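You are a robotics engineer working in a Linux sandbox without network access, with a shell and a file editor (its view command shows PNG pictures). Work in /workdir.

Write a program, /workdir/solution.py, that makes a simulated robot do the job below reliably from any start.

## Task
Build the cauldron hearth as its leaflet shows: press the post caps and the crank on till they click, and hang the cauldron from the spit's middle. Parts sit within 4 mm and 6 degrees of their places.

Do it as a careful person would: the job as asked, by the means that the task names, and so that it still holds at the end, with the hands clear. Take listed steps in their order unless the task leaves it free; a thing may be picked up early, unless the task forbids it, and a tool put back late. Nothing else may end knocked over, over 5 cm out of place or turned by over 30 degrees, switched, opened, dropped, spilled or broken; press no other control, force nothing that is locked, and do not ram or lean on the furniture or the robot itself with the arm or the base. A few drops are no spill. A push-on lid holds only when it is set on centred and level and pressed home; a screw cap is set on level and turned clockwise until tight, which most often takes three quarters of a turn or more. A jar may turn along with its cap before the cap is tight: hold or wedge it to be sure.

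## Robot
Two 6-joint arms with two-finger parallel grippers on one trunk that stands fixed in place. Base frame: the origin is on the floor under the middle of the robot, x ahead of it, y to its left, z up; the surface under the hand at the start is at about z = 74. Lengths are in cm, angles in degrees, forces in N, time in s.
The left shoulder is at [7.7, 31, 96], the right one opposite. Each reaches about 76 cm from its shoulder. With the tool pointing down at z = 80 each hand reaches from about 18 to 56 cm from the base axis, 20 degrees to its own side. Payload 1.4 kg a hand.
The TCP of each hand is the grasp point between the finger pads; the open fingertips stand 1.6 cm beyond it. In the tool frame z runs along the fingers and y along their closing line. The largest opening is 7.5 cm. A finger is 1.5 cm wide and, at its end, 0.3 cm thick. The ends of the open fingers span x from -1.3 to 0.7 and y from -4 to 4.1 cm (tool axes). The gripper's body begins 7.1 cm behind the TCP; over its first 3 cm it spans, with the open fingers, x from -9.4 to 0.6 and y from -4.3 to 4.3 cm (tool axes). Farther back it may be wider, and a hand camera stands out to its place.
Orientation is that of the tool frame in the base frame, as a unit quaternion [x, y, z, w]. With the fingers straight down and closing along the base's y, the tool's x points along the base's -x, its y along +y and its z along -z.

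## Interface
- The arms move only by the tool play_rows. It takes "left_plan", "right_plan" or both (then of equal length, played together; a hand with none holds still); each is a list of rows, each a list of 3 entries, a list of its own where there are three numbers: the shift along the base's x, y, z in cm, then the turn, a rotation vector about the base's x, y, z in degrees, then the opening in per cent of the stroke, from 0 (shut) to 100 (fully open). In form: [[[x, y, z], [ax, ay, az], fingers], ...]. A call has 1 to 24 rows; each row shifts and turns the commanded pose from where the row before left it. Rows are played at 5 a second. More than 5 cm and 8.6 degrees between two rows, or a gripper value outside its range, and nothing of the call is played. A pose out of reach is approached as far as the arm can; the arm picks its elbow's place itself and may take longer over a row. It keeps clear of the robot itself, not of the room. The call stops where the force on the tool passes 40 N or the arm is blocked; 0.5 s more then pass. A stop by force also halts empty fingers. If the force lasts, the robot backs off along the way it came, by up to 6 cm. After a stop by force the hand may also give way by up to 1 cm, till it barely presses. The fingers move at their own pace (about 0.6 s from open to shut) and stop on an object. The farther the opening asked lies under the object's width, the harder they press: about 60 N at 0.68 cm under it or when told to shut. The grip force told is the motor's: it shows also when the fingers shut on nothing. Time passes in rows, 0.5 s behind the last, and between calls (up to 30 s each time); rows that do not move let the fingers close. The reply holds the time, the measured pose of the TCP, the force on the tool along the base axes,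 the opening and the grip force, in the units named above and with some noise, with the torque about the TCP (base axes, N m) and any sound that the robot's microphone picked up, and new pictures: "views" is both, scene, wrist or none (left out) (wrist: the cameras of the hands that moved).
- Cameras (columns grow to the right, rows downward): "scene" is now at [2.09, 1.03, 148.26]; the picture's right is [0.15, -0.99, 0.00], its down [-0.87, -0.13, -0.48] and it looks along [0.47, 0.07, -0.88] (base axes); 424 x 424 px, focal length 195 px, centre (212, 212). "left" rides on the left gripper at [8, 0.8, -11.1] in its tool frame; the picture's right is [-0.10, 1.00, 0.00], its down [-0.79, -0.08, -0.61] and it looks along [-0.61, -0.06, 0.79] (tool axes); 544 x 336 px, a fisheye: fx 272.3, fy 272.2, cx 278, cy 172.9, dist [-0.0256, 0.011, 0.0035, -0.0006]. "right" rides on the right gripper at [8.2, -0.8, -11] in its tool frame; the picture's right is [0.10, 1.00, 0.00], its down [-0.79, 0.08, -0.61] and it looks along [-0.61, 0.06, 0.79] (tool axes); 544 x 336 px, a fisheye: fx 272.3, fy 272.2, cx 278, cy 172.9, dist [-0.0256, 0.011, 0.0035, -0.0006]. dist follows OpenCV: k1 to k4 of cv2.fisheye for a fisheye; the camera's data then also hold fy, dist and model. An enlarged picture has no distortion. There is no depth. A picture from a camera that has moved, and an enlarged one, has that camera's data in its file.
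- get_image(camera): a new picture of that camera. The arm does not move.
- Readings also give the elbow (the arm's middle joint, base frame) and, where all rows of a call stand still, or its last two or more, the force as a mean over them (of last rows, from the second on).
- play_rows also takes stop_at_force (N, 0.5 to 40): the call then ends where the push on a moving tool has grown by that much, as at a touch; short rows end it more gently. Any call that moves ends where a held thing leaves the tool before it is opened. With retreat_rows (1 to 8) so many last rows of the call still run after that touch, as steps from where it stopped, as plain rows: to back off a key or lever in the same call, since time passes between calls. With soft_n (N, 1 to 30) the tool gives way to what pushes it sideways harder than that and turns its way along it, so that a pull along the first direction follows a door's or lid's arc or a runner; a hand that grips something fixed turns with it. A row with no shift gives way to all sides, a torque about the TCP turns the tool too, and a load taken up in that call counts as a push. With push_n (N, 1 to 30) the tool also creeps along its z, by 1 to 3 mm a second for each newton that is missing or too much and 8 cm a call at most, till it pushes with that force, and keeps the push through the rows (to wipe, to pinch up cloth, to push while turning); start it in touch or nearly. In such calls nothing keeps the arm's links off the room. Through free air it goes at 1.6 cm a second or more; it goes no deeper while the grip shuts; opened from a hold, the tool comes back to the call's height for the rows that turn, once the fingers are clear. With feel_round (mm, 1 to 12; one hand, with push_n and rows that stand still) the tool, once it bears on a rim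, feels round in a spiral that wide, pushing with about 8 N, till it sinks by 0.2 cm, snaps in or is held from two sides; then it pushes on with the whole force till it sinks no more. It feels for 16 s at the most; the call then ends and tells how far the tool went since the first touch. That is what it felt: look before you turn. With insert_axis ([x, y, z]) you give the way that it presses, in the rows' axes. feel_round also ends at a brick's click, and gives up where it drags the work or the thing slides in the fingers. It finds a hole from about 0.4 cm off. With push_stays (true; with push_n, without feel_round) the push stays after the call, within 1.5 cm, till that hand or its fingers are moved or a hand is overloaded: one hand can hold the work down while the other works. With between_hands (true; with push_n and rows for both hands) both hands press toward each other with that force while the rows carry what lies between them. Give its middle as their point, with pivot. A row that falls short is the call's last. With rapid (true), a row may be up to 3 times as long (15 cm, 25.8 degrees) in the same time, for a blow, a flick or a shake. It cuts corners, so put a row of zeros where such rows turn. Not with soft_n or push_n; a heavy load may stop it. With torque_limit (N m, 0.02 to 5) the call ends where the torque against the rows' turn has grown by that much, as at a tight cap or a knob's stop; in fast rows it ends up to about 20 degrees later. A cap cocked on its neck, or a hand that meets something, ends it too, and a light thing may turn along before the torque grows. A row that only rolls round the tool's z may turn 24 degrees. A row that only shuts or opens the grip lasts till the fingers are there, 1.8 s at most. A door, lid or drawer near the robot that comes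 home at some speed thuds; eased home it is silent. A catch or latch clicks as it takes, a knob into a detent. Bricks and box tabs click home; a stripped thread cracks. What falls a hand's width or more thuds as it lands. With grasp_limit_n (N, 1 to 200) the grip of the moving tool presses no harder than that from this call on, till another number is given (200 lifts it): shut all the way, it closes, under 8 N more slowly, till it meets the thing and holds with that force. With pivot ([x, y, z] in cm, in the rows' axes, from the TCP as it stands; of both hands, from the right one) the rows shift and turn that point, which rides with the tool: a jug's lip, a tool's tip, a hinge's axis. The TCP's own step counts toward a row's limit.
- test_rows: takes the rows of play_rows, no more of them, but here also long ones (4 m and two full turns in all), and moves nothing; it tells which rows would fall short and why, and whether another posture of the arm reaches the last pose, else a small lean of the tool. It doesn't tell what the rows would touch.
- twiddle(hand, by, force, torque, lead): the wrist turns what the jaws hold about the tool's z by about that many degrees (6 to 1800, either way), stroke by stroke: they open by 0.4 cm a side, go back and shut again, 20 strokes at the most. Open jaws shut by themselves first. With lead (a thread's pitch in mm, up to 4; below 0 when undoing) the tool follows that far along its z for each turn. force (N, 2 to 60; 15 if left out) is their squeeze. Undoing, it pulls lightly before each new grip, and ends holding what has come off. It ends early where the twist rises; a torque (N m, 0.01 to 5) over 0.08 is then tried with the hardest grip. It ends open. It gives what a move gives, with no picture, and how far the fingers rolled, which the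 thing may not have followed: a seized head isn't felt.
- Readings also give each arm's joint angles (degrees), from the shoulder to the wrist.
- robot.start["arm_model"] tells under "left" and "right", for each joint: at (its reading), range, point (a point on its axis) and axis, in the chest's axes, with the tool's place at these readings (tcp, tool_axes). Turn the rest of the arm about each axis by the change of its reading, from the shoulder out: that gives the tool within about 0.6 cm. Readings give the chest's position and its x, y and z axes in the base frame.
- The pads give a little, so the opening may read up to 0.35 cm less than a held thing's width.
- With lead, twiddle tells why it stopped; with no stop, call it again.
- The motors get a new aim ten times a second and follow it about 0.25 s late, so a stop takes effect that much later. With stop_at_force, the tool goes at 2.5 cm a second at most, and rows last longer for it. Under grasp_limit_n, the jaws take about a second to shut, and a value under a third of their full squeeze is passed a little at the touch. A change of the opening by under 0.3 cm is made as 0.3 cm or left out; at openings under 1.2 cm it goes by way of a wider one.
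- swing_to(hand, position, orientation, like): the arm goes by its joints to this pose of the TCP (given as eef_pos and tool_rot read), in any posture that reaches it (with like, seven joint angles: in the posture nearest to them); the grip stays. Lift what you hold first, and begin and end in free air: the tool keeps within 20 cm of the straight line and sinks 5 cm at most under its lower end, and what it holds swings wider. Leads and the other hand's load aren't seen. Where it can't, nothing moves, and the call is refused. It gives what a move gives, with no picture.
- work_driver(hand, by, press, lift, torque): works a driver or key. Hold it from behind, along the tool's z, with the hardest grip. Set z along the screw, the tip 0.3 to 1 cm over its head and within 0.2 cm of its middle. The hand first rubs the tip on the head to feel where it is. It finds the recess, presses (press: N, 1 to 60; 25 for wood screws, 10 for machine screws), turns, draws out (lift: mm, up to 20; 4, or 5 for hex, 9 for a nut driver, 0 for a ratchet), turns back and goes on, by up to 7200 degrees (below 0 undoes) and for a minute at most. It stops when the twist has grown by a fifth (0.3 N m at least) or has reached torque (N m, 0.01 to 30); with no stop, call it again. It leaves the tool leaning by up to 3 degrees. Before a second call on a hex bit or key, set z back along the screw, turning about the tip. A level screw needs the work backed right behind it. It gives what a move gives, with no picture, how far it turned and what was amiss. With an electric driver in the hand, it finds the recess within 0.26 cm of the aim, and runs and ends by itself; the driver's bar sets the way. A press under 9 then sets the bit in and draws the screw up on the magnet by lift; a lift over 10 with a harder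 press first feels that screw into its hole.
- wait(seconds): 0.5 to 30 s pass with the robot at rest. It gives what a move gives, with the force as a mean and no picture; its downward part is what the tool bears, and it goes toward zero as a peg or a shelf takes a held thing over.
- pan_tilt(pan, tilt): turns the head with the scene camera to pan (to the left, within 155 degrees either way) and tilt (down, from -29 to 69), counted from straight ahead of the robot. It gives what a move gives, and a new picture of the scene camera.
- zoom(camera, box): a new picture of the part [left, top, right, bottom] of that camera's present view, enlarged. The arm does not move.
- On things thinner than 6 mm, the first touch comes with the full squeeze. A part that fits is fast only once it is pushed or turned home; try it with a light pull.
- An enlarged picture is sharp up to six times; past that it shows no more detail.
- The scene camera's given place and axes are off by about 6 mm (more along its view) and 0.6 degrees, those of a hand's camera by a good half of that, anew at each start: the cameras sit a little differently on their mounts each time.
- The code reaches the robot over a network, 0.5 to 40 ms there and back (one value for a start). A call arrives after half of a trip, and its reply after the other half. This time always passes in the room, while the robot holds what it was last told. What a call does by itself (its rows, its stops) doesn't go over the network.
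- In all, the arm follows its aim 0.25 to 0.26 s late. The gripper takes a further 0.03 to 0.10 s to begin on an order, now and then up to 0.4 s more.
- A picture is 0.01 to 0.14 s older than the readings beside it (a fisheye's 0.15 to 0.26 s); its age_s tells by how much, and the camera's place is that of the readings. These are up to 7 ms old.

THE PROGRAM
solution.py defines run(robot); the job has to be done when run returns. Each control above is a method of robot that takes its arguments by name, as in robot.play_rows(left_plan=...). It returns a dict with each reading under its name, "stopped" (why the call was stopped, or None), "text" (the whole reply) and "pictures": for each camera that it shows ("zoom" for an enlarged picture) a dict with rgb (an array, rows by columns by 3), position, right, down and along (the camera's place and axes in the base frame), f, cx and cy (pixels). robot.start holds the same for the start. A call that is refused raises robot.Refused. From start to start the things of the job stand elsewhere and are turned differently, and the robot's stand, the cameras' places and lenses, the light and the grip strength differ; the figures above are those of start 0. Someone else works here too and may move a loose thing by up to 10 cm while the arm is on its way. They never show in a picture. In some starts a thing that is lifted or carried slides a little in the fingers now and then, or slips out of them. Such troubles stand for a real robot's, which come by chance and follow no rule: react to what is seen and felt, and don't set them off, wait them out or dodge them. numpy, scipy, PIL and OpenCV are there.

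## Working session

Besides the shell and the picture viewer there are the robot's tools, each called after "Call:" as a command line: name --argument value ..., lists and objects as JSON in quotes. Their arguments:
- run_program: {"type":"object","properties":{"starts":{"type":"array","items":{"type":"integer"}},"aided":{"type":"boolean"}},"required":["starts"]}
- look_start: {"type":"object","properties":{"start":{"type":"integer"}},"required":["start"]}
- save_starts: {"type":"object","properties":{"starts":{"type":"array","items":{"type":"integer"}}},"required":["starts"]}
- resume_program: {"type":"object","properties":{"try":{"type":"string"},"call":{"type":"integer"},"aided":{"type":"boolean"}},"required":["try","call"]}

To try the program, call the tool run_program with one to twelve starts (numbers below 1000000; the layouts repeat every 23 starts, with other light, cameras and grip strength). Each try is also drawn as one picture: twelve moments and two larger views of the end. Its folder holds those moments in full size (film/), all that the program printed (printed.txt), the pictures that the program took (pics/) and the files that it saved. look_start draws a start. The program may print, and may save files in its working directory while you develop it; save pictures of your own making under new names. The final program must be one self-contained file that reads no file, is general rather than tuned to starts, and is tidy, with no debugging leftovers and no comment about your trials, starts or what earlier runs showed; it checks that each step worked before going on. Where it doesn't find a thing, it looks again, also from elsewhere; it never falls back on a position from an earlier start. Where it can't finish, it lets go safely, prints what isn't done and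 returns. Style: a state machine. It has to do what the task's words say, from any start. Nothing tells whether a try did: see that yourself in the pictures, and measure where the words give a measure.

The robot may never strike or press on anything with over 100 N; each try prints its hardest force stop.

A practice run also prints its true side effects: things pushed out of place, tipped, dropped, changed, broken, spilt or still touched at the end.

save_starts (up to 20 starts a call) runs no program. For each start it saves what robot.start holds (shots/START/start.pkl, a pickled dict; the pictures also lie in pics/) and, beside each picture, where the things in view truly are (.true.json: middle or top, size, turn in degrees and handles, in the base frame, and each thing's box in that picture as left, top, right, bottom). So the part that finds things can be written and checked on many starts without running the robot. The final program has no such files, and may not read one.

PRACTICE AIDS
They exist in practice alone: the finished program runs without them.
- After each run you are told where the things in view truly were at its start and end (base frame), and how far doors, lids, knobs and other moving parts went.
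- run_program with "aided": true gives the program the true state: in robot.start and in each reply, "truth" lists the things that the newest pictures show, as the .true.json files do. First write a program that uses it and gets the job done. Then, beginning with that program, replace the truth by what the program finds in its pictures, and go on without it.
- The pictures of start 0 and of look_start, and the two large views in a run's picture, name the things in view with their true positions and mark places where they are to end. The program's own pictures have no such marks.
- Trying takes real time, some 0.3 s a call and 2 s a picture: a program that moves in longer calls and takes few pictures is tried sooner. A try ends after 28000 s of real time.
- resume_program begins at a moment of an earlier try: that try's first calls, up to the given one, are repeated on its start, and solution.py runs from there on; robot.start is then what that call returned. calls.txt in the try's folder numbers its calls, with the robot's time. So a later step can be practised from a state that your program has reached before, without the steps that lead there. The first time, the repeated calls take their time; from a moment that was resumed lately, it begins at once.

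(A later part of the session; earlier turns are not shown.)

```bash
cd /workdir && cat src/60_arm.py src/50_space.py src/45_hand.py
```

```text
# ---------------------------------------------------------------- the arms

class Setback(Exception):
    """A step went wrong; the job takes stock and tries again."""


def camera_pose(picture):
    axes = np.c_[picture["right"], picture["down"], picture["along"]]
    return pose(Rotation.from_matrix(axes).as_matrix(), picture["position"])


# Where a camera looks, in the tool frame, to see past the fingers; and the ways the hand may be turned for it.
PAST_FINGERS = unit((-0.33, 0, 0.94))
GLANCES = np.array([aim(yaw, pitch, roll) for yaw in range(-140, 141, 20) for pitch in range(-15, 61, 15)
                    for roll in range(-30, 31, 15)])

# How far a part may slide in the fingers from one look to the next.
SLIDE = spread((0.1, 0.03, 0.1), (0.6, 1.5, 0.6))
# The share of what the last look told about the hand that the next one has to confirm.
FORGETTING = 0.35


class Arm:
    """One arm: where its hand truly is, what it has been told, and what it holds."""

    def __init__(self, robot, world, name):
        self.robot, self.world, self.name = robot, world, name
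        self.side = 1 if name == "left" else -1
        self.chain = Chain(self.side)
        self.lens = {key: robot.start["pictures"][name][key] for key in ("f", "cx", "cy")}
        self.frame_size = np.array(np.shape(robot.start["pictures"][name]["rgb"])[1::-1])
        self.command = self.tool(robot.start)
        mount = inverse(self.command) @ camera_pose(robot.start["pictures"][name])
        self.calibration = Calibration(self.chain, mount)
        self.bias, self.opening = pose(), STROKE
        self.sag, self.heading = np.zeros((2, 6))
        self.effort, self.contact = np.zeros((2, 3))
        self.held = self.other = self.grip = None
        self.read(robot.start)
        self.goal = self.q

    def tool(self, reply):
        return pose(Rotation.from_quat(reply[self.name + "_tool_rot"]).as_matrix(), reply[self.name + "_eef_pos"])

    def read(self, reply):
        self.reading, self.width = self.tool(reply), reply[self.name + "_width"]
        self.force = np.array(reply.get(self.name + "_mean force", reply[self.name + "_ft_force"]))
        self.q = self.chain.inverse(self.reading)
        self.hand = Frame(self.bias @ self.calibration.truth(self.q))
        if self.held:
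            self.held.parent = self.hand

    def is_empty(self):
        """Whether the fingers have shut farther than what they were to grip would let them."""
        return self.width < max(self.grip[0] - 0.6, 0.15)

    def holds_well(self):
        """Whether the held part is as thick as the fingers stand open, some way in from the edges of their pads."""
        x, y, z = carry(self.held.local, self.held.shape.dots).T
        y = y[(z < 1.45) & (x < 0.55) & (x > z - 2)]
        return len(y) > 0 and np.ptp(y) > self.width - 0.25

    def dots(self):
        links, sizes = arm_balls(self.chain, self.q[None])
        return ball_dots(np.r_[links[0], hand_centres(self.hand.T[None], self.width)[0]], np.r_[sizes, BALLS[:, 3]])

    def load(self):
        return carry(self.held.local, self.held.shape.dots[::6]) if self.held else None

    def aloft(self, T):
        """How high above the ground the hand and its load are in each of a stack of poses."""
        points = np.concatenate([hand_centres(T, self.width + LEAVE_SLACK), carry(T, self.load())], 1)
        return (points[..., 2] - self.world.level(points) - np.r_[BALLS[:, 3], 0 * self.load()[:, 0]]).min(1)

    def screens(self, margin):
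        half = self.width / 2 + 0.1
        return [Frame(shift(0, y, 0), self.hand, shape, margin) for y, shape in zip((half, -half, 0), PIECES)]

    # -- moving

    def play(self, commands, rest=2, **options):
        """Play commanded poses and some rows at rest."""
        rows, percent = [], float(np.clip(100 * self.opening / STROKE, 0, 100))
        for T in list(commands) + [None] * rest:
            x = np.zeros(6) if T is None else twist(T, self.command)
            self.command = nudge(self.command, x)
            n = int(max(np.linalg.norm(x[:3]) / 4.8, np.degrees(np.linalg.norm(x[3:])) / 8.3)) + 1
            rows += [[(x[:3] / n).tolist(), np.degrees(x[3:] / n).tolist(), percent]] * n
        for chunk in np.array_split(np.arange(len(rows)), (len(rows) + 23) // 24):
            reply = self.robot.play_rows(**{self.name + "_plan": [rows[i] for i in chunk]}, **options)
            self.read(reply)
            self.world.clicked |= "snap" in reply["text"] or "click" in reply["text"]
            if reply["stopped"] or "out of reach" in reply["text"]:
                self.start_afresh()
                raise Setback(reply["stopped"] or f"the {self.name} arm fell short")

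    def start_afresh(self):
        """The robot has dropped part of what it was told: go on from where the arm is."""
        self.command, self.goal, self.effort = self.chain.forward(self.q + self.sag), self.q, np.zeros(3)

    def lags(self, cm):
        return max(np.divide(gap(self.chain.forward(self.goal), self.reading), (1, 2.5))) > cm

    def at_ease(self):
        """Learn each joint's sag from how it has followed its command, now that nothing touches the hand.

        More than a joint can sag means that the robot's command differs from the one on record."""
        if self.lags(1):
            self.play([], 5)
        if self.lags(2):
            self.start_afresh()
        sag = self.sag + 0.6 * (self.goal - self.q)
        self.sag = np.clip(sag, -0.8, 0.8)
        self.command = nudge(self.command, twist(*self.chain.forward(self.q + [self.sag, sag])))
        self.goal, self.effort = self.q, np.zeros(3)

    def order(self, q, torques=0.0):
        """The command that takes the joints on to a posture, against their friction, if nothing is in the way."""
        if leeway(q) < -3:
            self.goal = self.q
            raise Setback("a pose is out of reach")
        self.heading = np.clip(self.heading + (q - self.goal) / 0.15, -1, 1)
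        self.goal = q
        return self.chain.forward(q + self.sag + self.heading * DRAG + torques * GIVE)

    def line(self, poses, step):
        """Commands along straight lines through true poses."""
        commands = []
        for T in poses:
            start = self.bias @ self.calibration.truth(self.goal)
            x = twist(T, start)
            n = int(max(np.linalg.norm(x[:3]), np.degrees(np.linalg.norm(x[3:])) / 2.5) / step) + 1
            way = np.array([nudge(start, x * k / n) for k in range(1, n + 1)])
            commands += map(self.order, self.calibration.posture(inverse(self.bias) @ way))
        return commands

    def glide(self, *poses, step=1.0, **options):
        """Move straight through free air."""
        self.play(self.line(poses, step), 3, **options)
        self.at_ease()

    def lead(self, poses, **options):
        """Glide so that the held part goes through some poses."""
        self.glide(*[T @ inverse(self.held.local) for T in poses], **options)

    def settle(self, T, point=(0, 0, 0), within=0.06, way=np.zeros(3), **options):
        """Glide to a pose, and again till a point of the tool is close enough to its place; less so along a way."""
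        for allowance in (1, 1, 1, 1.3, 1.6, 2, 2.4, 2.8):
            self.glide(T, step=0.6, **options)
            miss = carry(self.hand.T, point) - carry(T, point)
            if np.linalg.norm(miss - 0.7 * way * (miss @ way)) < within * allowance:
                break

    def bear(self, point, *stages):
        """Work in touch. Each stage is a pose to aim at, the force with which a point of the tool
        is to bear on what it meets there, and the rows to take for it."""
        commands, start, effort = [], self.bias @ self.calibration.truth(self.goal), self.effort
        for T, force, rows in stages:
            for k in np.arange(1, rows + 1) / rows:
                q = self.calibration.posture(inverse(self.bias) @ nudge(start, k * twist(T, start)))
                commands.append(self.order(q, self.chain.torques(q, carry(T, point), (1 - k) * effort + k * force)))
            start, effort = T, force * np.ones(3)
        self.effort, self.contact = effort, point
        self.play(commands, 3)

    def relax(self, by=np.inf):
        """Stay, and bear so many newtons less on whatever the hand meets."""
        force = np.linalg.norm(self.effort)
        self.bear(self.contact, (self.hand.T, unit(self.effort) * max(force - by, 0), 1 + int(min(force, by) / 4)))

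    def travel(self, T, margin=2.0):
        """Go to a pose round whatever is in the way."""
        goal, space = self.calibration.posture(T), Space(self, floor=self.world.headroom())
        path = None
        for room in (margin, margin / 2) if leeway(goal) > -1 else ():
            path = space.route(goal, room) if path is None else path
        if path is None:
            raise Setback("no way leads there")
        self.bias = pose()
        self.play([self.order(q) for q in path])
        self.at_ease()

    def park(self, margin=2.5):
        T = pose(aim(20 * self.side), (26, 42 * self.side, 101))
        if gap(T, self.hand.T)[0] > 4:
            self.travel(T, margin)

    def open(self, width, **options):
        self.opening = min(width, STROKE)
        self.play([], 4, **options)

    # -- looking

    def look(self, point, radius):
        """An enlarged picture of what lies within a radius of a point."""
        camera = Frame(self.calibration.mount, self.hand)
        x, y, z = d = carry(inverse(camera.T), point)
        f, off_axis = self.lens["f"], max(np.hypot(x, y), 1e-6)
        centre = np.array([self.lens["cx"], self.lens["cy"]]) + f * np.arctan2(off_axis, z) * d[:2] / off_axis
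        half = int(np.clip(f * np.arctan2(radius, np.linalg.norm(d)), 50, 160))
        left, top = np.clip(centre, half, self.frame_size - half).astype(int) - half
        box = [int(v) for v in (left, top, left + 2 * half, top + 2 * half)]
        picture = self.robot.zoom(camera=self.name, box=box)["pictures"]["zoom"]
        view = View(self.name, picture, camera, self.screens(0.1) + self.other.screens(0.4))
        view.doubt = self.calibration.doubt(self.q)
        return view

    def viewpoints(self, point, distances, margin, but=()):
        """Poses from which the camera sees a point, the camera's places, and what speaks against each."""
        eye = self.calibration.mount[:3, 3]
        T = np.vstack([pose(GLANCES, point - GLANCES @ (eye + d * PAST_FINGERS)) for d in distances])
        space, eyes = Space(self, alone=True, floor=self.world.headroom()), carry(T, eye)
        cost = space.cost(T, self.width, margin, self.load())
        live = np.isfinite(cost)
        cost[live] += 12 * Space(self, but, alone=True).screened(eyes[live], point, 1.5)
        cost[live] += np.abs(self.calibration.posture(T[live]) - self.q).max(1) / 100
        return T, eyes, cost + np.repeat(distances, len(GLANCES)) / 4

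    def refine(self, views, parts):
        """Fit the hand and some parts to views just taken; gives the support of the slab and of each part."""
        view, things, bodies = views[0], self.world.things(), [self.world.slab] + parts
        self.hand.T = nudge(self.hand.T, FORGETTING * twist(self.calibration.truth(self.q), self.hand.T))
        free = [Free(self.hand, view.doubt)] + [Free(part, part.doubt) for part in parts]
        fits = []
        for shifted in (bodies, parts, []):
            farthest = 0
            for body, variable in zip(bodies, free):
                variable.reset()
                edges = Edges(view, body, things)
                if body in shifted and len(edges) > 25:
                    pixels = best_shift([edges], 0.5 * edges.scale())
                    take_shift([edges], pixels, variable)
                    farthest = max(farthest, np.linalg.norm(pixels))
            edges = fit([(v, body) for body in bodies for v in views], free, things, (12, 8, 5, 3, 3))
            backing = [support([e for e in edges if e.body is body]) for body in bodies]
            worth = sum(backing) + backing[1] - 0.002 * sum(variable.surprise() for variable in free)
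            fits.append((worth, backing, [(variable.frame.local, variable.covariance) for variable in free]))
            if farthest < 6:
                break
        _, backing, ((self.hand.local, _), *found) = max(fits, key=lambda f: f[0])
        self.bias = self.hand.T @ inverse(self.calibration.truth(self.q))
        for part, (part.local, covariance) in zip(parts, found):
            part.doubt = covariance + (about(SLIDE, part.local[:3, 3]) if part is self.held else spread(0.05, 0.3))
        return backing

    def refit(self, views, part, guesses, doubt):
        """Fit a part from each of several guesses at its pose and keep the best; gives its support.

        A pose counts less if little of the part would show in it, or if it is turned far from the first guess."""
        things, fits = self.world.things(), []
        for part.T in guesses:
            free = Free(part, doubt)
            edges = [Edges(views[-1], part, things)]
            take_shift(edges, best_shift(edges, 27), free)
            edges = fit([(view, part) for view in views], [free], things, (12, 8, 5, 3), 150)
            fits.append((support(edges), sum(len(e) * e.step for e in edges), gap(part.T, guesses[0])[1],
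                         part.local, free.covariance + spread(0.1, 1)))
        enough = max(f[1] for f in fits) / 2 + 1
        backing, _, _, part.local, part.doubt = max(fits, key=lambda f: f[0] * min(f[1] / enough, 1) - f[2] / 2500)
        return backing

    def regain(self, views, before):
        """Find the held part again after it has slid or swung far in the fingers; gives its support."""
        pad, down = shift(0, 0, 0.7), unit(-self.hand.T[2, :3] * (1, 0, 1))
        moves = [(degrees, outward * EZ) for degrees in (0, 7, -7, *range(15, 350, 15)) for outward in (0, 0.7)]
        moves += [(degrees, drop * down) for degrees in (0, 10, -10) for drop in (0.6, 1.2, 1.8, 2.4)]
        guesses = [self.hand.T @ pad @ pose(turn(EY, degrees), move) @ inverse(pad) @ before for degrees, move in moves]
        return self.refit(views, self.held, guesses, about(spread((0.4, 0.05, 0.4), (3, 6, 3)), before[:3, 3]))

    def measure(self, views, parts, guesses=()):
        """Settle where some parts are, and the hand that sees them; tells whether the first of them is there."""
        part, before = parts[0], parts[0].local
        if len(guesses) > 1:
            self.refit(views, part, guesses, part.doubt)
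        backing = self.refine(views, parts)[1]
        if backing < 0.63 and part is self.held:
            backing = self.regain(views, before)
        for seated in parts:
            if seated.seat:
                seated.seat.rest(seated)
        part.backing, part.sure = backing, backing > 0.45
        if not part.sure:
            part.local = before
        elif not part.seat:
            return not self.world.flips(part, views[-1:])
        return part.sure

    def sees(self, parts, point=None, guesses=()):
        """Look at a part, and at a point if that is away from it; tells whether it is about where it is thought to be."""
        part = parts[0]
        views = [self.look(part.middle, part.shape.radius + 1.5)]
        if point is not None and np.linalg.norm(point - part.middle) + part.shape.radius > 5:
            views.insert(0, self.look(point, 3.5))
        return self.measure(views, parts, guesses)

    def sight(self, parts, point=None, guesses=()):
        if not self.sees(parts, point, guesses):
            raise Setback(f"the {parts[0].kind.name} isn't where it was")

    def calibrate(self):
        """Look at the slab from many postures and learn how the readings differ from the truth."""
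        slab, calibration = self.world.slab, self.calibration
        for attempt in range(16):
            known = len(calibration.views)
            if known == 10:
                break
            margin = 5.0 if known < 2 else 3.0
            T, eyes, cost = self.viewpoints(slab.T[:3, 3], [self.world.rng.uniform(22, 28) + 3 * (known < 2)], margin)
            cost[(eyes - slab.T[:3, 3])[:, 2] < 15] = np.inf
            choice = self.world.rng.permutation(np.flatnonzero(cost < cost.min() + (0.3 if known < 2 else 2.5)))[:60]
            postures = calibration.posture(T[choice])
            news = [calibration.novelty(q) - np.abs(q - self.q).max() / 150 for q in postures]
            self.travel(T[choice[np.argmax(news)]], margin - 1)
            backing, camera, covariance = self.world.find_camera(self.look(slab.T[:3, 3], 12), known < 4)
            if backing > 0.75:
                calibration.learn(self.q, camera, covariance / 2)
                self.hand = Frame(calibration.truth(self.q))
        return len(calibration.views) > 5


# ---------------------------------------------------------------- keeping clear

# The robot's base and chest, each as the x and z that it reaches to.
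BODY, SHOULDER_RADIUS = ((16.5, 86.0), (7.0, 100.0)), 7.0
SPHERE = directions(20)


def ball_dots(centres, radii):
    return (centres[:, None] + radii[:, None, None] * SPHERE).reshape(-1, 3)


def body_distance(chain, points):
    x, y, z = np.moveaxis(points - chain.foot, -1, 0)
    distance = np.linalg.norm([x, y, np.maximum(z, 0)], axis=0) - SHOULDER_RADIUS
    for corner in BODY:
        distance = np.minimum(distance, np.linalg.norm(np.maximum(points[..., ::2] - corner, 0), axis=-1))
    return distance


def off_body(chain, q, opening):
    """How far the robot, by its own readings, has the hand and the wrist from its body in a stack of postures."""
    links, sizes = arm_balls(chain, q)
    centres = np.concatenate([hand_centres(chain.forward(q), opening), links[:, :-3]], 1)
    return (body_distance(chain, centres) - np.r_[BALLS[:, 3], sizes[:-3]]).min(1)


def clearance(tree, centres, radii, limit):
    """How far the nearest ball of each row keeps from the tree's points, up to a limit."""
    room = np.full(len(centres), limit, float)
    for group in (radii < 0.8, radii >= 0.8):
        if group.any() and len(centres):
            distance = tree.query(centres[:, group], distance_upper_bound=limit + radii[group].max())[0]
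            room = np.minimum(room, (distance - radii[group]).min(1))
    return room


class Space:
    """The room that the table, the things on it, the robot's body and the other arm leave to one arm.

    A plan keeps a reserve of room and reach, which a lenient space gives up."""

    def __init__(self, arm, but=(), alone=False, floor=0.0, lenient=False):
        self.arm, self.world, self.floor, self.lenient = arm, arm.world, floor, lenient
        dots = [carry(b.T, b.shape.dots) for b in arm.world.things() if b not in but and b is not arm.held]
        self.tree = cKDTree(np.vstack(dots if alone else dots + [arm.other.dots()]))

    def rooms(self, T, q, opening, limit, load=None):
        """How far the hand, the forearm and a load (points in the tool frame) keep from the ground,
        and how far from the things, in a stack of postures."""
        links, sizes = arm_balls(self.arm.chain, q)
        centres, radii = np.concatenate([hand_centres(T, opening), links], 1), np.r_[BALLS[:, 3], sizes]
        if load is not None:
            centres, radii = np.concatenate([centres, carry(T, load)], 1), np.r_[radii, np.full(len(load), 0.1)]
        ground, things = (centres[..., 2] - self.world.level(centres) - radii).min(1), np.zeros(len(T))
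        things[ground > -0.4] = clearance(self.tree, centres[ground > -0.4], radii, limit)
        return np.minimum([ground - self.floor, things], limit)

    def cost(self, T, opening, need, load=None):
        """What speaks against each of a stack of hand poses; infinite if out of reach or tighter than need."""
        q = self.arm.calibration.posture(T)
        spare = leeway(q)
        least_spare, least_room, least_off = (0.5, -0.25, 0.1) if self.lenient else (4, 0, 0.6)
        live = spare > least_spare
        opening = np.broadcast_to(opening, len(T))
        live[live] = off_body(self.arm.chain, q[live], opening[live]) > least_off
        room = self.rooms(T[live], q[live], opening[live], need + 1.2, load).min(0) - need
        cost = np.full(len(T), np.inf)
        cost[live] = 4 * np.exp(-np.maximum(room, 0) / 0.3) + 4 * np.exp(-spare[live] / 7)
        cost[live] += np.where(room < least_room, np.inf, 0)
        return cost

    def screened(self, eyes, point, skip):
        """Whether something stands in the line from each eye to a point, its last few centimetres aside."""
        to = eyes - point
        steps = np.linspace(skip, np.linalg.norm(to, axis=1), 16).T
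        lines = point + unit(to)[:, None] * steps[..., None]
        return (clearance(self.tree, lines, np.zeros(16), 0.9) < 0.8) | (body_distance(self.arm.chain, lines).min(1) < 1.5)

    def route(self, goal, margin):
        """Postures, one for each row, that lead from the present one to the goal; None if there are none."""
        arm, calibration, rng = self.arm, self.arm.calibration, self.world.rng
        load, opening = arm.load(), arm.width
        ends = np.array([arm.q, goal])
        places = calibration.truth(ends)
        tight = self.rooms(places, ends, opening, margin, load)[:, None]
        least_off = min(off_body(arm.chain, ends, opening).min() - 0.1, 0.5)

        def spare(q):
            T = calibration.truth(q)
            away = np.linalg.norm(T[:, None, :3, 3] - places[:, :3, 3], axis=2)
            rooms = self.rooms(T, q, opening, margin + 1.5, load)
            needs = np.minimum((tight - 0.1 - 0.2 * np.abs(tight) + 0.15 * away).min(2), margin)
            return np.minimum((rooms - needs).min(0), off_body(arm.chain, q, opening) - least_off), rooms.min(0), T

        def leg(a, b):
            return np.linspace(a, b, int(np.abs(b - a).max() / 1.2) + 3)

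        nodes = ends
        if spare(leg(*ends))[0].min() < 0:
            T = calibration.truth(np.linspace(*ends, 5))
            moves = [(back, up, pull) for back in (0, 3, 7) for up in (0, 4, 9, 16, 23) for pull in (0, 8)]
            vias = [shift(-pull, 0, up) @ U @ shift(0, 0, -back) for U in T for back, up, pull in moves]
            vias += [nudge(vias[i], rng.normal(0, (5, 5, 4, 0.4, 0.4, 0.4))) for i in rng.integers(len(vias), size=60)]
            q = calibration.posture(np.array(vias))
            q = q[leeway(q) > 1]
            q = q[np.abs(q[:, None] - ends).max(2).min(1) > 1]
            nodes = np.vstack([ends, q[spare(q)[0] > 0.2]])
        marks = np.c_[nodes / 4, calibration.truth(nodes)[:, :3, 3]]
        length, tried = np.linalg.norm(marks[:, None] - marks, axis=2) + 2, set()
        while len(tried) < 500:
            before = dijkstra(length, indices=1, return_predecessors=True)[1]
            if before[0] < 0:
                return None
            path = [0]
            while path[-1] != 1:
                path.append(before[path[-1]])
            for a, b in zip(path, path[1:]):
                if (a, b) not in tried:
                    tried.add((a, b))
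                    if spare(leg(nodes[a], nodes[b]))[0].min() < 0:
                        length[a, b] = length[b, a] = 0
                        length[[a, b]] *= 1.02
                        length[:, [a, b]] *= 1.02
                        break
            else:
                return np.vstack([self.pace(q, *spare(q)[1:]) for q in map(leg, nodes[path], nodes[path[1:]])])
        return None

    @staticmethod
    def pace(q, room, T):
        """Thin a straight leg out to rows, the shorter the less room there is; it ends with a row at rest."""
        shifts = np.linalg.norm(np.diff(T[:, :3, 3], axis=0), axis=1)
        turns = np.degrees(Rotation.from_matrix(T[1:, :3, :3] @ T[:-1, :3, :3].swapaxes(1, 2)).magnitude())
        turns = np.maximum(turns, np.abs(np.diff(q, axis=0)).max(1))
        time = np.r_[0, np.cumsum(np.maximum(shifts, turns / 2) / np.clip(room[1:], 1.0, 3.2))]
        at = np.interp(np.linspace(0, time[-1], int(time[-1]) + 2), time, np.linspace(0, 1, len(q)))
        return q[0] + np.outer(np.r_[at[1:], 1], q[-1] - q[0])


# ---------------------------------------------------------------- the shape of the hand

STROKE = 7.5
# Sections of a finger in the tool frame: z, the x of its slanted back, its thickness.
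FINGER = np.array([(1.6, -0.5, 0.3), (-0.9, -3.0, 0.7), (-3.1, -5.2, 1.7), (-4.7, -7.5, 2.5), (-5.3, -9.6, 2.6),
                   (-6.4, -9.6, 2.6)])
FINGER_FRONT = 0.65


def finger_shape(side):
    rows = [[(x, side * y, z) for x in (FINGER_FRONT, back) for y in (0, thick)] for z, back, thick in FINGER]
    return Shape([Solid(np.array(a + b), "black") for a, b in zip(rows, rows[1:])])


def palm_shape():
    return Shape([box((-9.4, 0.9), (-4.4, 4.4), (-8.8, -6.4), "black"),
                  rod((-4.4, 0, -8.8), (-4.4, 0, -19), 3.2, "black", 8), rod((0, 0, -10), (7, 0, -13), 1.0, "black", 6)])


def hand_balls():
    """Balls that fill the shut hand: x, y, z, radius, and the share of the opening by which each moves."""
    balls, z = [], FINGER[0, 0] - 0.15
    while z > FINGER[-1, 0]:
        back, thick = (np.interp(-z, -FINGER[:, 0], FINGER[:, k]) for k in (1, 2))
        r = thick / 2
        pitch = max(0.4, 1.3 * r)
        balls += [(x, side * r, z, r, side / 2) for side in (1, -1)
                  for x in np.linspace(back + r, FINGER_FRONT - r, int((FINGER_FRONT - back) / pitch) + 1)]
        z -= pitch
    balls += [(x, y, -7.6, 1.6, 0) for x in np.linspace(-8.4, -0.4, 5) for y in np.linspace(-3.4, 3.4, 4)]
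    balls += [(-4.4, 0, z, 3.3, 0) for z in (-10.5, -13, -15.5)] + [(-8.3, 0, -10, 2.2, 0)]
    balls += [(8.6, y, -11.9, 2.0, 0) for y in (-0.8, 0.8)] + [(x, 0, -10 - x / 3, 1.6, 0) for x in (1, 3.5, 6)]
    return np.array(balls)


BALLS = hand_balls()
PIECES = finger_shape(1), finger_shape(-1), palm_shape()


def hand_centres(T, opening):
    """Where the hand's balls lie in a stack of poses, each with its own opening."""
    return carry(T, BALLS[:, :3]) + (BALLS[:, 4] * np.reshape(opening, (-1, 1)))[..., None] * T[:, None, :3, 1]


def arm_balls(chain, q):
    """Centres and radii of balls that cover the wrist and the forearm in a stack of postures."""
    points, axes, _ = chain.links(q)
    elbow, knuckle, wrist = points[:, 2], points[:, 3], points[:, 4]
    centres = [wrist + k * axes[:, 4] for k in (-7, -3.5, 0, 3.5, 7)]
    centres += [(wrist + knuckle) / 2] + [knuckle + t * (elbow - knuckle) for t in (0, 0.2, 0.4, 0.6)]
    return np.stack(centres, 1), np.array([3.8] * 5 + [5.5] * 5)
```

```bash
cd /workdir && cat src/65_seats.py src/70_search.py
```

```text
# ---------------------------------------------------------------- where the parts belong

FIRM_PUSH, HARDEST_PUSH = 17, 28


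class Seat:
    """A part's place in the model.

    The part comes in along way (in its own axes). Its tip meets the opening when it has depth left to go;
    it is carried there from stand_off short of its place and pushed in with push newtons. turns are the
    angles about its own z at which it may be put on, each with its drawback. lows are the sides that may
    lead when it has to enter leaning. The seat yields by give before it resists. play is how far the part can
    shift (cm) and turn (degrees) in its place."""

    def __init__(self, kind, base, local, depth, stand_off, way=-EZ, tip=(0, 0, 0), push=3.0, clicks=False,
                 turns=((0, 0.0),), lows=(), give=0.0, play=((0.1, 0.1, 0.03), (0.5, 0.5, 1))):
        self.kind, self.base, self.local, self.part = kind, base, local, None
        self.turns, self.turn, self.lows = turns, 0, np.reshape(lows, (-1, 3))
        self.depth, self.stand_off, self.push, self.clicks = depth, stand_off, push, clicks
        self.entry = depth - min(0.45, 0.55 * depth)
        self.local_way, self.tip = np.array(way, float), np.array(tip, float)
        self.give, self.play, self.clicked = give, play, False
        self.setbacks = self.presses = self.adjustments = 0

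    @property
    def bases(self):
        """The parts that it rests on."""
        return [self.base.part] if isinstance(self.base, Seat) else []

    @property
    def T(self):
        if not isinstance(self.base, Seat):
            return self.base.T @ self.local
        nominal = self.base.T
        return (self.base.kind.nearest(self.base.part.T, nominal) if self.base.part else nominal) @ self.turned()

    def turned(self):
        return self.local @ pose(turn(EZ, self.turn))

    @property
    def way(self):
        return self.T[:3, :3] @ self.local_way

    def short(self, distance):
        return shift(-distance * self.way) @ self.T

    def course(self):
        """The part's poses from its place outward."""
        return [self.short(d) for d in (0, self.depth, self.stand_off)]

    def watch(self):
        T = self.course()[-2]
        return carry(T, self.tip), self.way, T

    def miss(self, part):
        """How far (cm) a part's tip lies short of its place and beside it, and by how many degrees it is turned."""
        T = self.kind.nearest(part.T, self.T)
        off = carry(self.T, self.tip) - carry(T, self.tip)
        return off @ self.way, np.linalg.norm(np.cross(off, self.way)), gap(T, self.T)[1]

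    def has_entered(self, part):
        short, beside, _ = self.miss(part)
        return short < self.entry and beside < 0.35 and abs(part.T[:3, 2] @ self.T[:3, 2]) > 0.98

    def holds(self, part, slack=0.3):
        short, beside, turned = self.miss(part)
        return np.hypot(max(short, 0), beside) < slack and turned < 17 * slack

    def way_out(self, part):
        """The poses by which a part gets clear, if it is in the seat or at its opening."""
        short, beside, _ = self.miss(part)
        if short < self.depth + 1 and beside < 1:
            return [shift(-(1.5 + max(self.depth - short, 0)) * self.way) @ part.T]
        return []

    def guesses(self, part):
        """The poses that a part may have come to once it was let go here."""
        return [part.T, self.kind.nearest(self.T, part.T)]

    def rest(self, part):
        """Keep the estimate of a seated part within the play that it has there."""
        T, (cm, degrees) = self.kind.nearest(self.T, part.T), self.play
        axes, limit = self.T[:3, :3], np.array([cm, np.radians(degrees)])
        part.T = nudge(T, (np.clip(twist(part.T, T).reshape(2, 3) @ axes, -limit, limit) @ axes.T).ravel())
        part.doubt = spread(np.minimum(cm, 0.3), np.minimum(degrees, 5), part.parent.T[:3, :3].T @ axes)

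    def costs(self, grips, space):
        """For each grip the least that speaks against it here, and the turn and the twin that go with that."""
        costs = []
        for self.turn, drawback in self.turns:
            costs.append(grips.costs(space, self.course(), LEAVE_SLACK, self.watch()) + drawback)
            if self.clicks:
                q = space.arm.calibration.posture(self.T @ grips.poses)
                strain = np.nan_to_num(FIRM_PUSH / space.arm.chain.strength(q, self.T[:3, 3], self.way))
                costs[-1] += 30 * np.maximum(strain - 0.7, 0) ** 2
        best = np.hstack(costs).argmin(1)
        return np.hstack(costs).min(1), np.array(self.turns)[best // costs[0].shape[1], 0], best % costs[0].shape[1]


class LogSeat(Seat):
    """A log may roll between the pins; the second goes beside the first, the third on both."""

    def __init__(self, kind, slab, below):
        z, depth = (1.91, 0.5) if len(below) == 2 else (0.7, 1.9)
        super().__init__(kind, slab, pose(ALONG_Y, (*WOODPILE, z)), depth, 5.5 - z, way=EY, push=1.0,
                         play=((1.5, 0.05, 1.0), (1, 20, 1)))
        self.below = below

    @property
    def bases(self):
        return [seat.part for seat in self.below]

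    @property
    def T(self):
        across = [log.local[0, 3] - WOODPILE[0] for log in self.bases if log]
        x = (0.71, -0.71 * np.sign(sum(across) + 1e-9), sum(across) / 2)[len(self.below)]
        return self.base.T @ shift(x, 0, 0) @ self.local

    def guesses(self, part):
        return super().guesses(part) if self.below else [self.base.T @ shift(x, 0, 0) @ self.local for x in (0.7, 0, -0.7)]

    def holds(self, part, slack=0.3):
        x, y, z = np.abs(part.local[:3, 3] - carry(inverse(self.base.T), self.T[:3, 3]))
        roll, skew = (0.1, 0) if self.below else (1.4, 15)
        return x < slack + roll and y < 0.75 * slack and z < slack and self.miss(part)[2] < 17 * slack + skew


class PostSeat(Seat):
    """A post that is jolted may jam in its socket at a slant, in degrees toward the leaflet."""

    def __init__(self, kind, slab, socket):
        super().__init__(kind, slab, shift(*socket, -HOLE_DEPTH), HOLE_DEPTH, 5.0, lows=rectangle(0.54, 0.72, 0),
                         play=((0.03, 0.03, 0.02), (0.3, 0.2, 1)))
        self.slant = 0.0

    @property
    def T(self):
        return super().T @ pose(turn(EY, self.slant))


class SpitSeat(Seat):
    """The spit lies in the forks as the posts happen to lean."""

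    def __init__(self, kind, slab, posts):
        super().__init__(kind, slab, pose(ALONG_Y, (RECESS[0], 0, SPIT_HEIGHT)), 1.4, 4.0, way=EY,
                         play=((0.05, 0.03, 0.3), (0.2, 0.4, 1)))
        self.posts = posts

    @property
    def bases(self):
        return [seat.part for seat in self.posts]

    @property
    def T(self):
        nominal = self.base.T @ self.local
        if not all(self.bases):
            return nominal
        left, right = (carry(post.T, (0, 0, SPIT_HEIGHT + HOLE_DEPTH)) for post in self.bases)
        return pose(turn_onto(nominal[:3, 2], left - right) @ nominal[:3, :3], (left + right) / 2)


class CrankSeat(Seat):
    """The right hand puts the crank on, turned as it suits, while the left holds the spit by its knob."""

    def __init__(self, *args, **more):
        super().__init__(*args, **more)
        self.entry = 0.62

    def costs(self, grips, space):
        cost, turns, twins = super().costs(grips, space)
        return cost + (np.inf if space.arm.side > 0 else 0), turns, twins

    def guesses(self, part):
        return [part.T @ pose(R) for R in spins(15)]

    def holds(self, part, slack=0.3):
        """Whether it is on, whichever way it points."""
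        short, beside, _ = self.miss(part)
        return np.hypot(max(short, 0), beside) < slack and angle(part.T[:3, 2], self.way) < 17 * slack

    def arc(self, part, share):
        """The crank's poses while it is turned for a share of the way till it hangs down."""
        R = self.T[:3, :3].T @ part.T[:3, :3]
        degrees = np.degrees(np.arctan2(R[1, 0], R[0, 0]))
        return [self.T @ pose(turn(EZ, degrees * (1 - k))) for k in np.linspace(0, share, 7)]


class HookSeat(Seat):
    """The cauldron, held by its hook, is let down beside the spit and drawn up to it."""

    # From the seat outward: the x and z of the spit's axis in the cauldron's frame.
    COURSE = ((0.0, 8.25), (0.3, 7.95), (0.9, 7.6), (2.2, 7.6), (4.4, 7.6), (4.4, 4.5), (4.4, -2.0))

    @property
    def T(self):
        """Halfway between the spit's middle and the hearth's, as the spit has play along its axis."""
        T = super().T
        return T @ shift(0, carry(inverse(T), self.base.T[:3, 3])[1] / 2, 0)

    def course(self):
        return [self.T @ shift(-x, 0, HOOK_HEIGHT - z) for x, z in self.COURSE]

    def way_out(self, part):
        course = self.course()
        distances = [self.kind.apart(T, part.T) for T in course]
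        return course[max(np.argmin(distances), 1):] if min(distances) < 1.5 else []

    def watch(self):
        return carry(self.T, self.tip), self.way, self.course()[2]


def make_seats(world):
    """The seats in the order of the leaflet's steps."""
    kinds, slab = world.kinds, world.slab

    def on_slab(name, place, z, depth, stand_off, **more):
        return Seat(kinds[name], slab, shift(*place, z), depth, stand_off, **more)

    def on_spit(sort, name, z, depth, **more):
        return sort(kinds[name], spit, pose(turn(EZ, 90), (0, 0, z)), depth, depth + 2.5, way=EZ, **more)

    logs = []
    for _ in range(3):
        logs.append(LogSeat(kinds["log"], slab, logs[:]))
    rim = circle(0.3, 0, 8)
    posts = [PostSeat(kinds["post"], slab, socket) for socket in SOCKETS]
    spit = SpitSeat(kinds["spit"], slab, posts)
    gear = dict(tip=(0, 0, 0.39), push=1.5, give=0.9, play=((0.04, 0.04, 0.3), (2, 2, 1)))
    hook = inverse(pose(ALONG_Y)) @ pose(turn(EZ, 180), (0, 0, -HOOK_HEIGHT))
    return [on_slab("flame", RECESS, -RECESS_DEPTH, RECESS_DEPTH, 4.5),
            on_slab("ring", RECESS, 0, 2.0 - RECESS_DEPTH, 5.5),
            *logs,
            on_slab("toadstool", TOADSTOOL_HOLE, -HOLE_DEPTH, HOLE_DEPTH, 4.5, lows=rim),
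            on_slab("pumpkin", PUMPKIN_HOLE, -HOLE_DEPTH, HOLE_DEPTH, 4.5, lows=rim),
            *posts, spit,
            *[Seat(kinds["cap"], post, shift(0, 0, POST_LENGTH - CAP_DEPTH), CAP_DEPTH, 3.5, clicks=True)
              for post in posts],
            on_spit(Seat, "big gear", -9.23, 2.76, **gear),
            on_spit(Seat, "little gear", -10.03, 1.96, **gear),
            on_spit(CrankSeat, "crank", -10.45, 1.15, push=2.5, clicks=True, play=((0.03, 0.03, 0.1), (0.5, 0.5, 5)),
                    turns=[(a, abs(a) / 45) for a in (0, 45, -45, 90, -90, 135, -135)]),
            HookSeat(kinds["cauldron"], spit, hook, 1.0, 4.0, tip=(0, 0, HOOK_HEIGHT), turns=((0, 0.0), (180, 40.0)))]
# ---------------------------------------------------------------- finding the parts

class Finder:
    """Finds the slab and the parts with the head's camera, and makes sure of each with a hand's."""

    def __init__(self, robot, world, arms):
        self.robot, self.world, self.arms = robot, world, arms
        self.head = self.camera = None
        self.surveyed, self.in_vain = False, []

    def overview(self):
        """The table as the head sees it, put together from six enlarged pictures."""
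        for arm in self.arms:
            arm.park()
        if self.head is None:
            self.head = self.robot.pan_tilt(pan=0, tilt=58)["pictures"]["scene"]
            self.camera = Frame(camera_pose(self.head))
        x, y, z = carry(inverse(camera_pose(self.head)), (46, 6, SLAB_TOP))
        side = np.shape(self.head["rgb"])[0] // 4
        middle = np.array([self.head["cx"], self.head["cy"]]) + self.head["f"] * np.array([x, y]) / z
        left, top = (int(v) for v in np.clip(middle - (1.5 * side, side), 0, (side, 2 * side)))
        tiles = [[self.robot.zoom(camera="scene", box=[u, v, u + side, v + side])["pictures"]["zoom"]
                  for u in range(left, left + 3 * side, side)] for v in (top, top + side)]
        picture = dict(tiles[0][0], rgb=np.vstack([np.hstack([tile["rgb"] for tile in row]) for row in tiles]))
        return View("scene", picture, self.camera, [s for arm in self.arms for s in arm.screens(1.0)])

    def survey(self):
        """Find the slab and the leaflet, and have a first guess at each loose part."""
        view = self.overview()
        if not self.world.find_slab(view):
            return False
        self.world.colours(view)
        self.world.find_leaflet(view)
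        for part in self.world.parts:
            if not part.found:
                guesses = self.guesses(part, view)
                if guesses and guesses[0][0] > 1.2:
                    part.T, part.found = guesses[0][1], True
        return True

    def guesses(self, part, view):
        """Poses at which one view may show a part, with their worth; the best first."""
        colours, guesses = self.world.colours(view, part), []
        for spot in self.world.spots(part, colours)[:5]:
            agreement, edge_support = self.world.locate(part, [colours], spot)
            if agreement > 0.1 and edge_support > 0.3:
                guesses.append((agreement + 2 * edge_support, part.T))
                if agreement > 0.5 and edge_support > 0.7:
                    break
        return sorted(guesses, key=lambda g: -g[0])

    def peer(self, point, radius, distance, part, before=()):
        """A view of a point from a free hand, from another side than the views before it and those taken in vain."""
        best = (np.inf, None, None)
        for arm in self.arms:
            if not arm.held:
                T, eyes, cost = arm.viewpoints(point, distance + np.array([0, 4, 9, 15]), 2.0, [part])
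                rays = unit(eyes - point)
                cost += ((np.degrees(np.arcsin(rays[:, 2])) - 52) / 20) ** 2 + 4 * (rays[:, 2] < 0.45)
                for view in before:
                    alike = rays @ unit(view.camera.T[:3, 3] - point)
                    cost += 8 * np.maximum(alike - 0.5, 0) + 10 * (alike > 0.95) + 5 * (view.source != arm.name)
                cost += sum(2 * (np.linalg.norm(eyes - eye, axis=1) < 7) for eye in self.in_vain)
                cost += np.linalg.norm(point[:2] - arm.chain.foot[:2]) / 15
                best = min(best, (cost.min(), arm, T[cost.argmin()]), key=lambda b: b[0])
        _, arm, T = best
        if arm is None:
            raise Setback("no hand can look there")
        if not arm.other.held:
            arm.other.park()
        arm.travel(T)
        return arm.look(point, radius)

    def seer(self, view):
        return next(arm for arm in self.arms if arm.name == view.source)

    def inspect(self, part):
        """Look at the place of a part from two or three sides and settle how it lies; tells whether it is there."""
        spot, radius = part.middle, part.shape.radius
        views = [self.peer(spot, radius + 2.5, 17 + radius, part)]
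        for _ in range(2):
            views.append(self.peer(spot, radius + 2.5, 17 + radius, part, views))
            agreement, edge_support = self.world.locate(part, [self.world.colours(v, part) for v in views], spot, [part.T])
            if agreement < 0.1 or edge_support > 0.68:
                break
        part.found = part.sure = edge_support > 0.35 and agreement + 2 * edge_support > 1.2
        self.in_vain = [] if part.found else self.in_vain[-6:] + [view.camera.T[:3, 3] for view in views]
        return part.found

    def confirm(self, seat, part, slack, arm=None):
        """Whether a part is seen to sit in its seat: by a hand that is there already, or from one side or another."""
        views, radius = [], part.shape.radius + 1.5
        for _ in range(3):
            if arm and not views:
                views.append(arm.look(part.middle, radius))
            else:
                views.append(self.peer(part.middle, radius, 13.5 + radius, part, views))
                part.doubt = part.doubt + spread(0.1, 1.5)
            if self.seer(views[-1]).measure(views[-1:], [part] + seat.bases, seat.guesses(part)) and seat.holds(part, slack):
                return True
        part.sure = part.backing > 0.65
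        return False

    def gauge(self, seat):
        """Measure the slant of a post in its socket."""
        post = seat.part
        view = self.peer(post.middle, 9, 22, post)
        post.doubt = spread(0.03, (0.5, 2, 1))
        if self.seer(view).refine([view], [post])[1] > 0.6:
            slant = np.degrees(post.local[0, 2])
            seat.slant = np.clip(slant, -2.2, 2.2) * (abs(slant) > 1)

    def sweep(self):
        """Views of the whole table from the hands, beginning with what the head can't see."""
        points = carry(self.world.slab.T, [(x, y, BOARD_Z) for x in (12, -1, -14) for y in range(-40, 41, 16)])
        around = points[:, None] + circle(4, 1.0, 8)
        unseen = self.overview().hidden(around.reshape(-1, 3), self.world.things()).reshape(len(points), -1).sum(1)
        for point in points[np.argsort(-unseen, kind="stable")]:
            views = []
            for _ in range(2):
                views.append(self.peer(point, 12, 27, None, views))
                yield views[-1]

    def find(self, part):
        """Make sure of a part's pose, wherever it has got to; tells whether that worked."""
        if part.found and self.inspect(part):
            return True
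        tried = []
        for view in chain([self.overview()], self.sweep()):
            for worth, part.T in self.guesses(part, view)[:3]:
                if worth > 1.1 and all(np.linalg.norm(part.middle - p) > 1.5 for p in tried):
                    tried.append(part.middle)
                    part.found = True
                    if self.inspect(part):
                        return True
        return False
```

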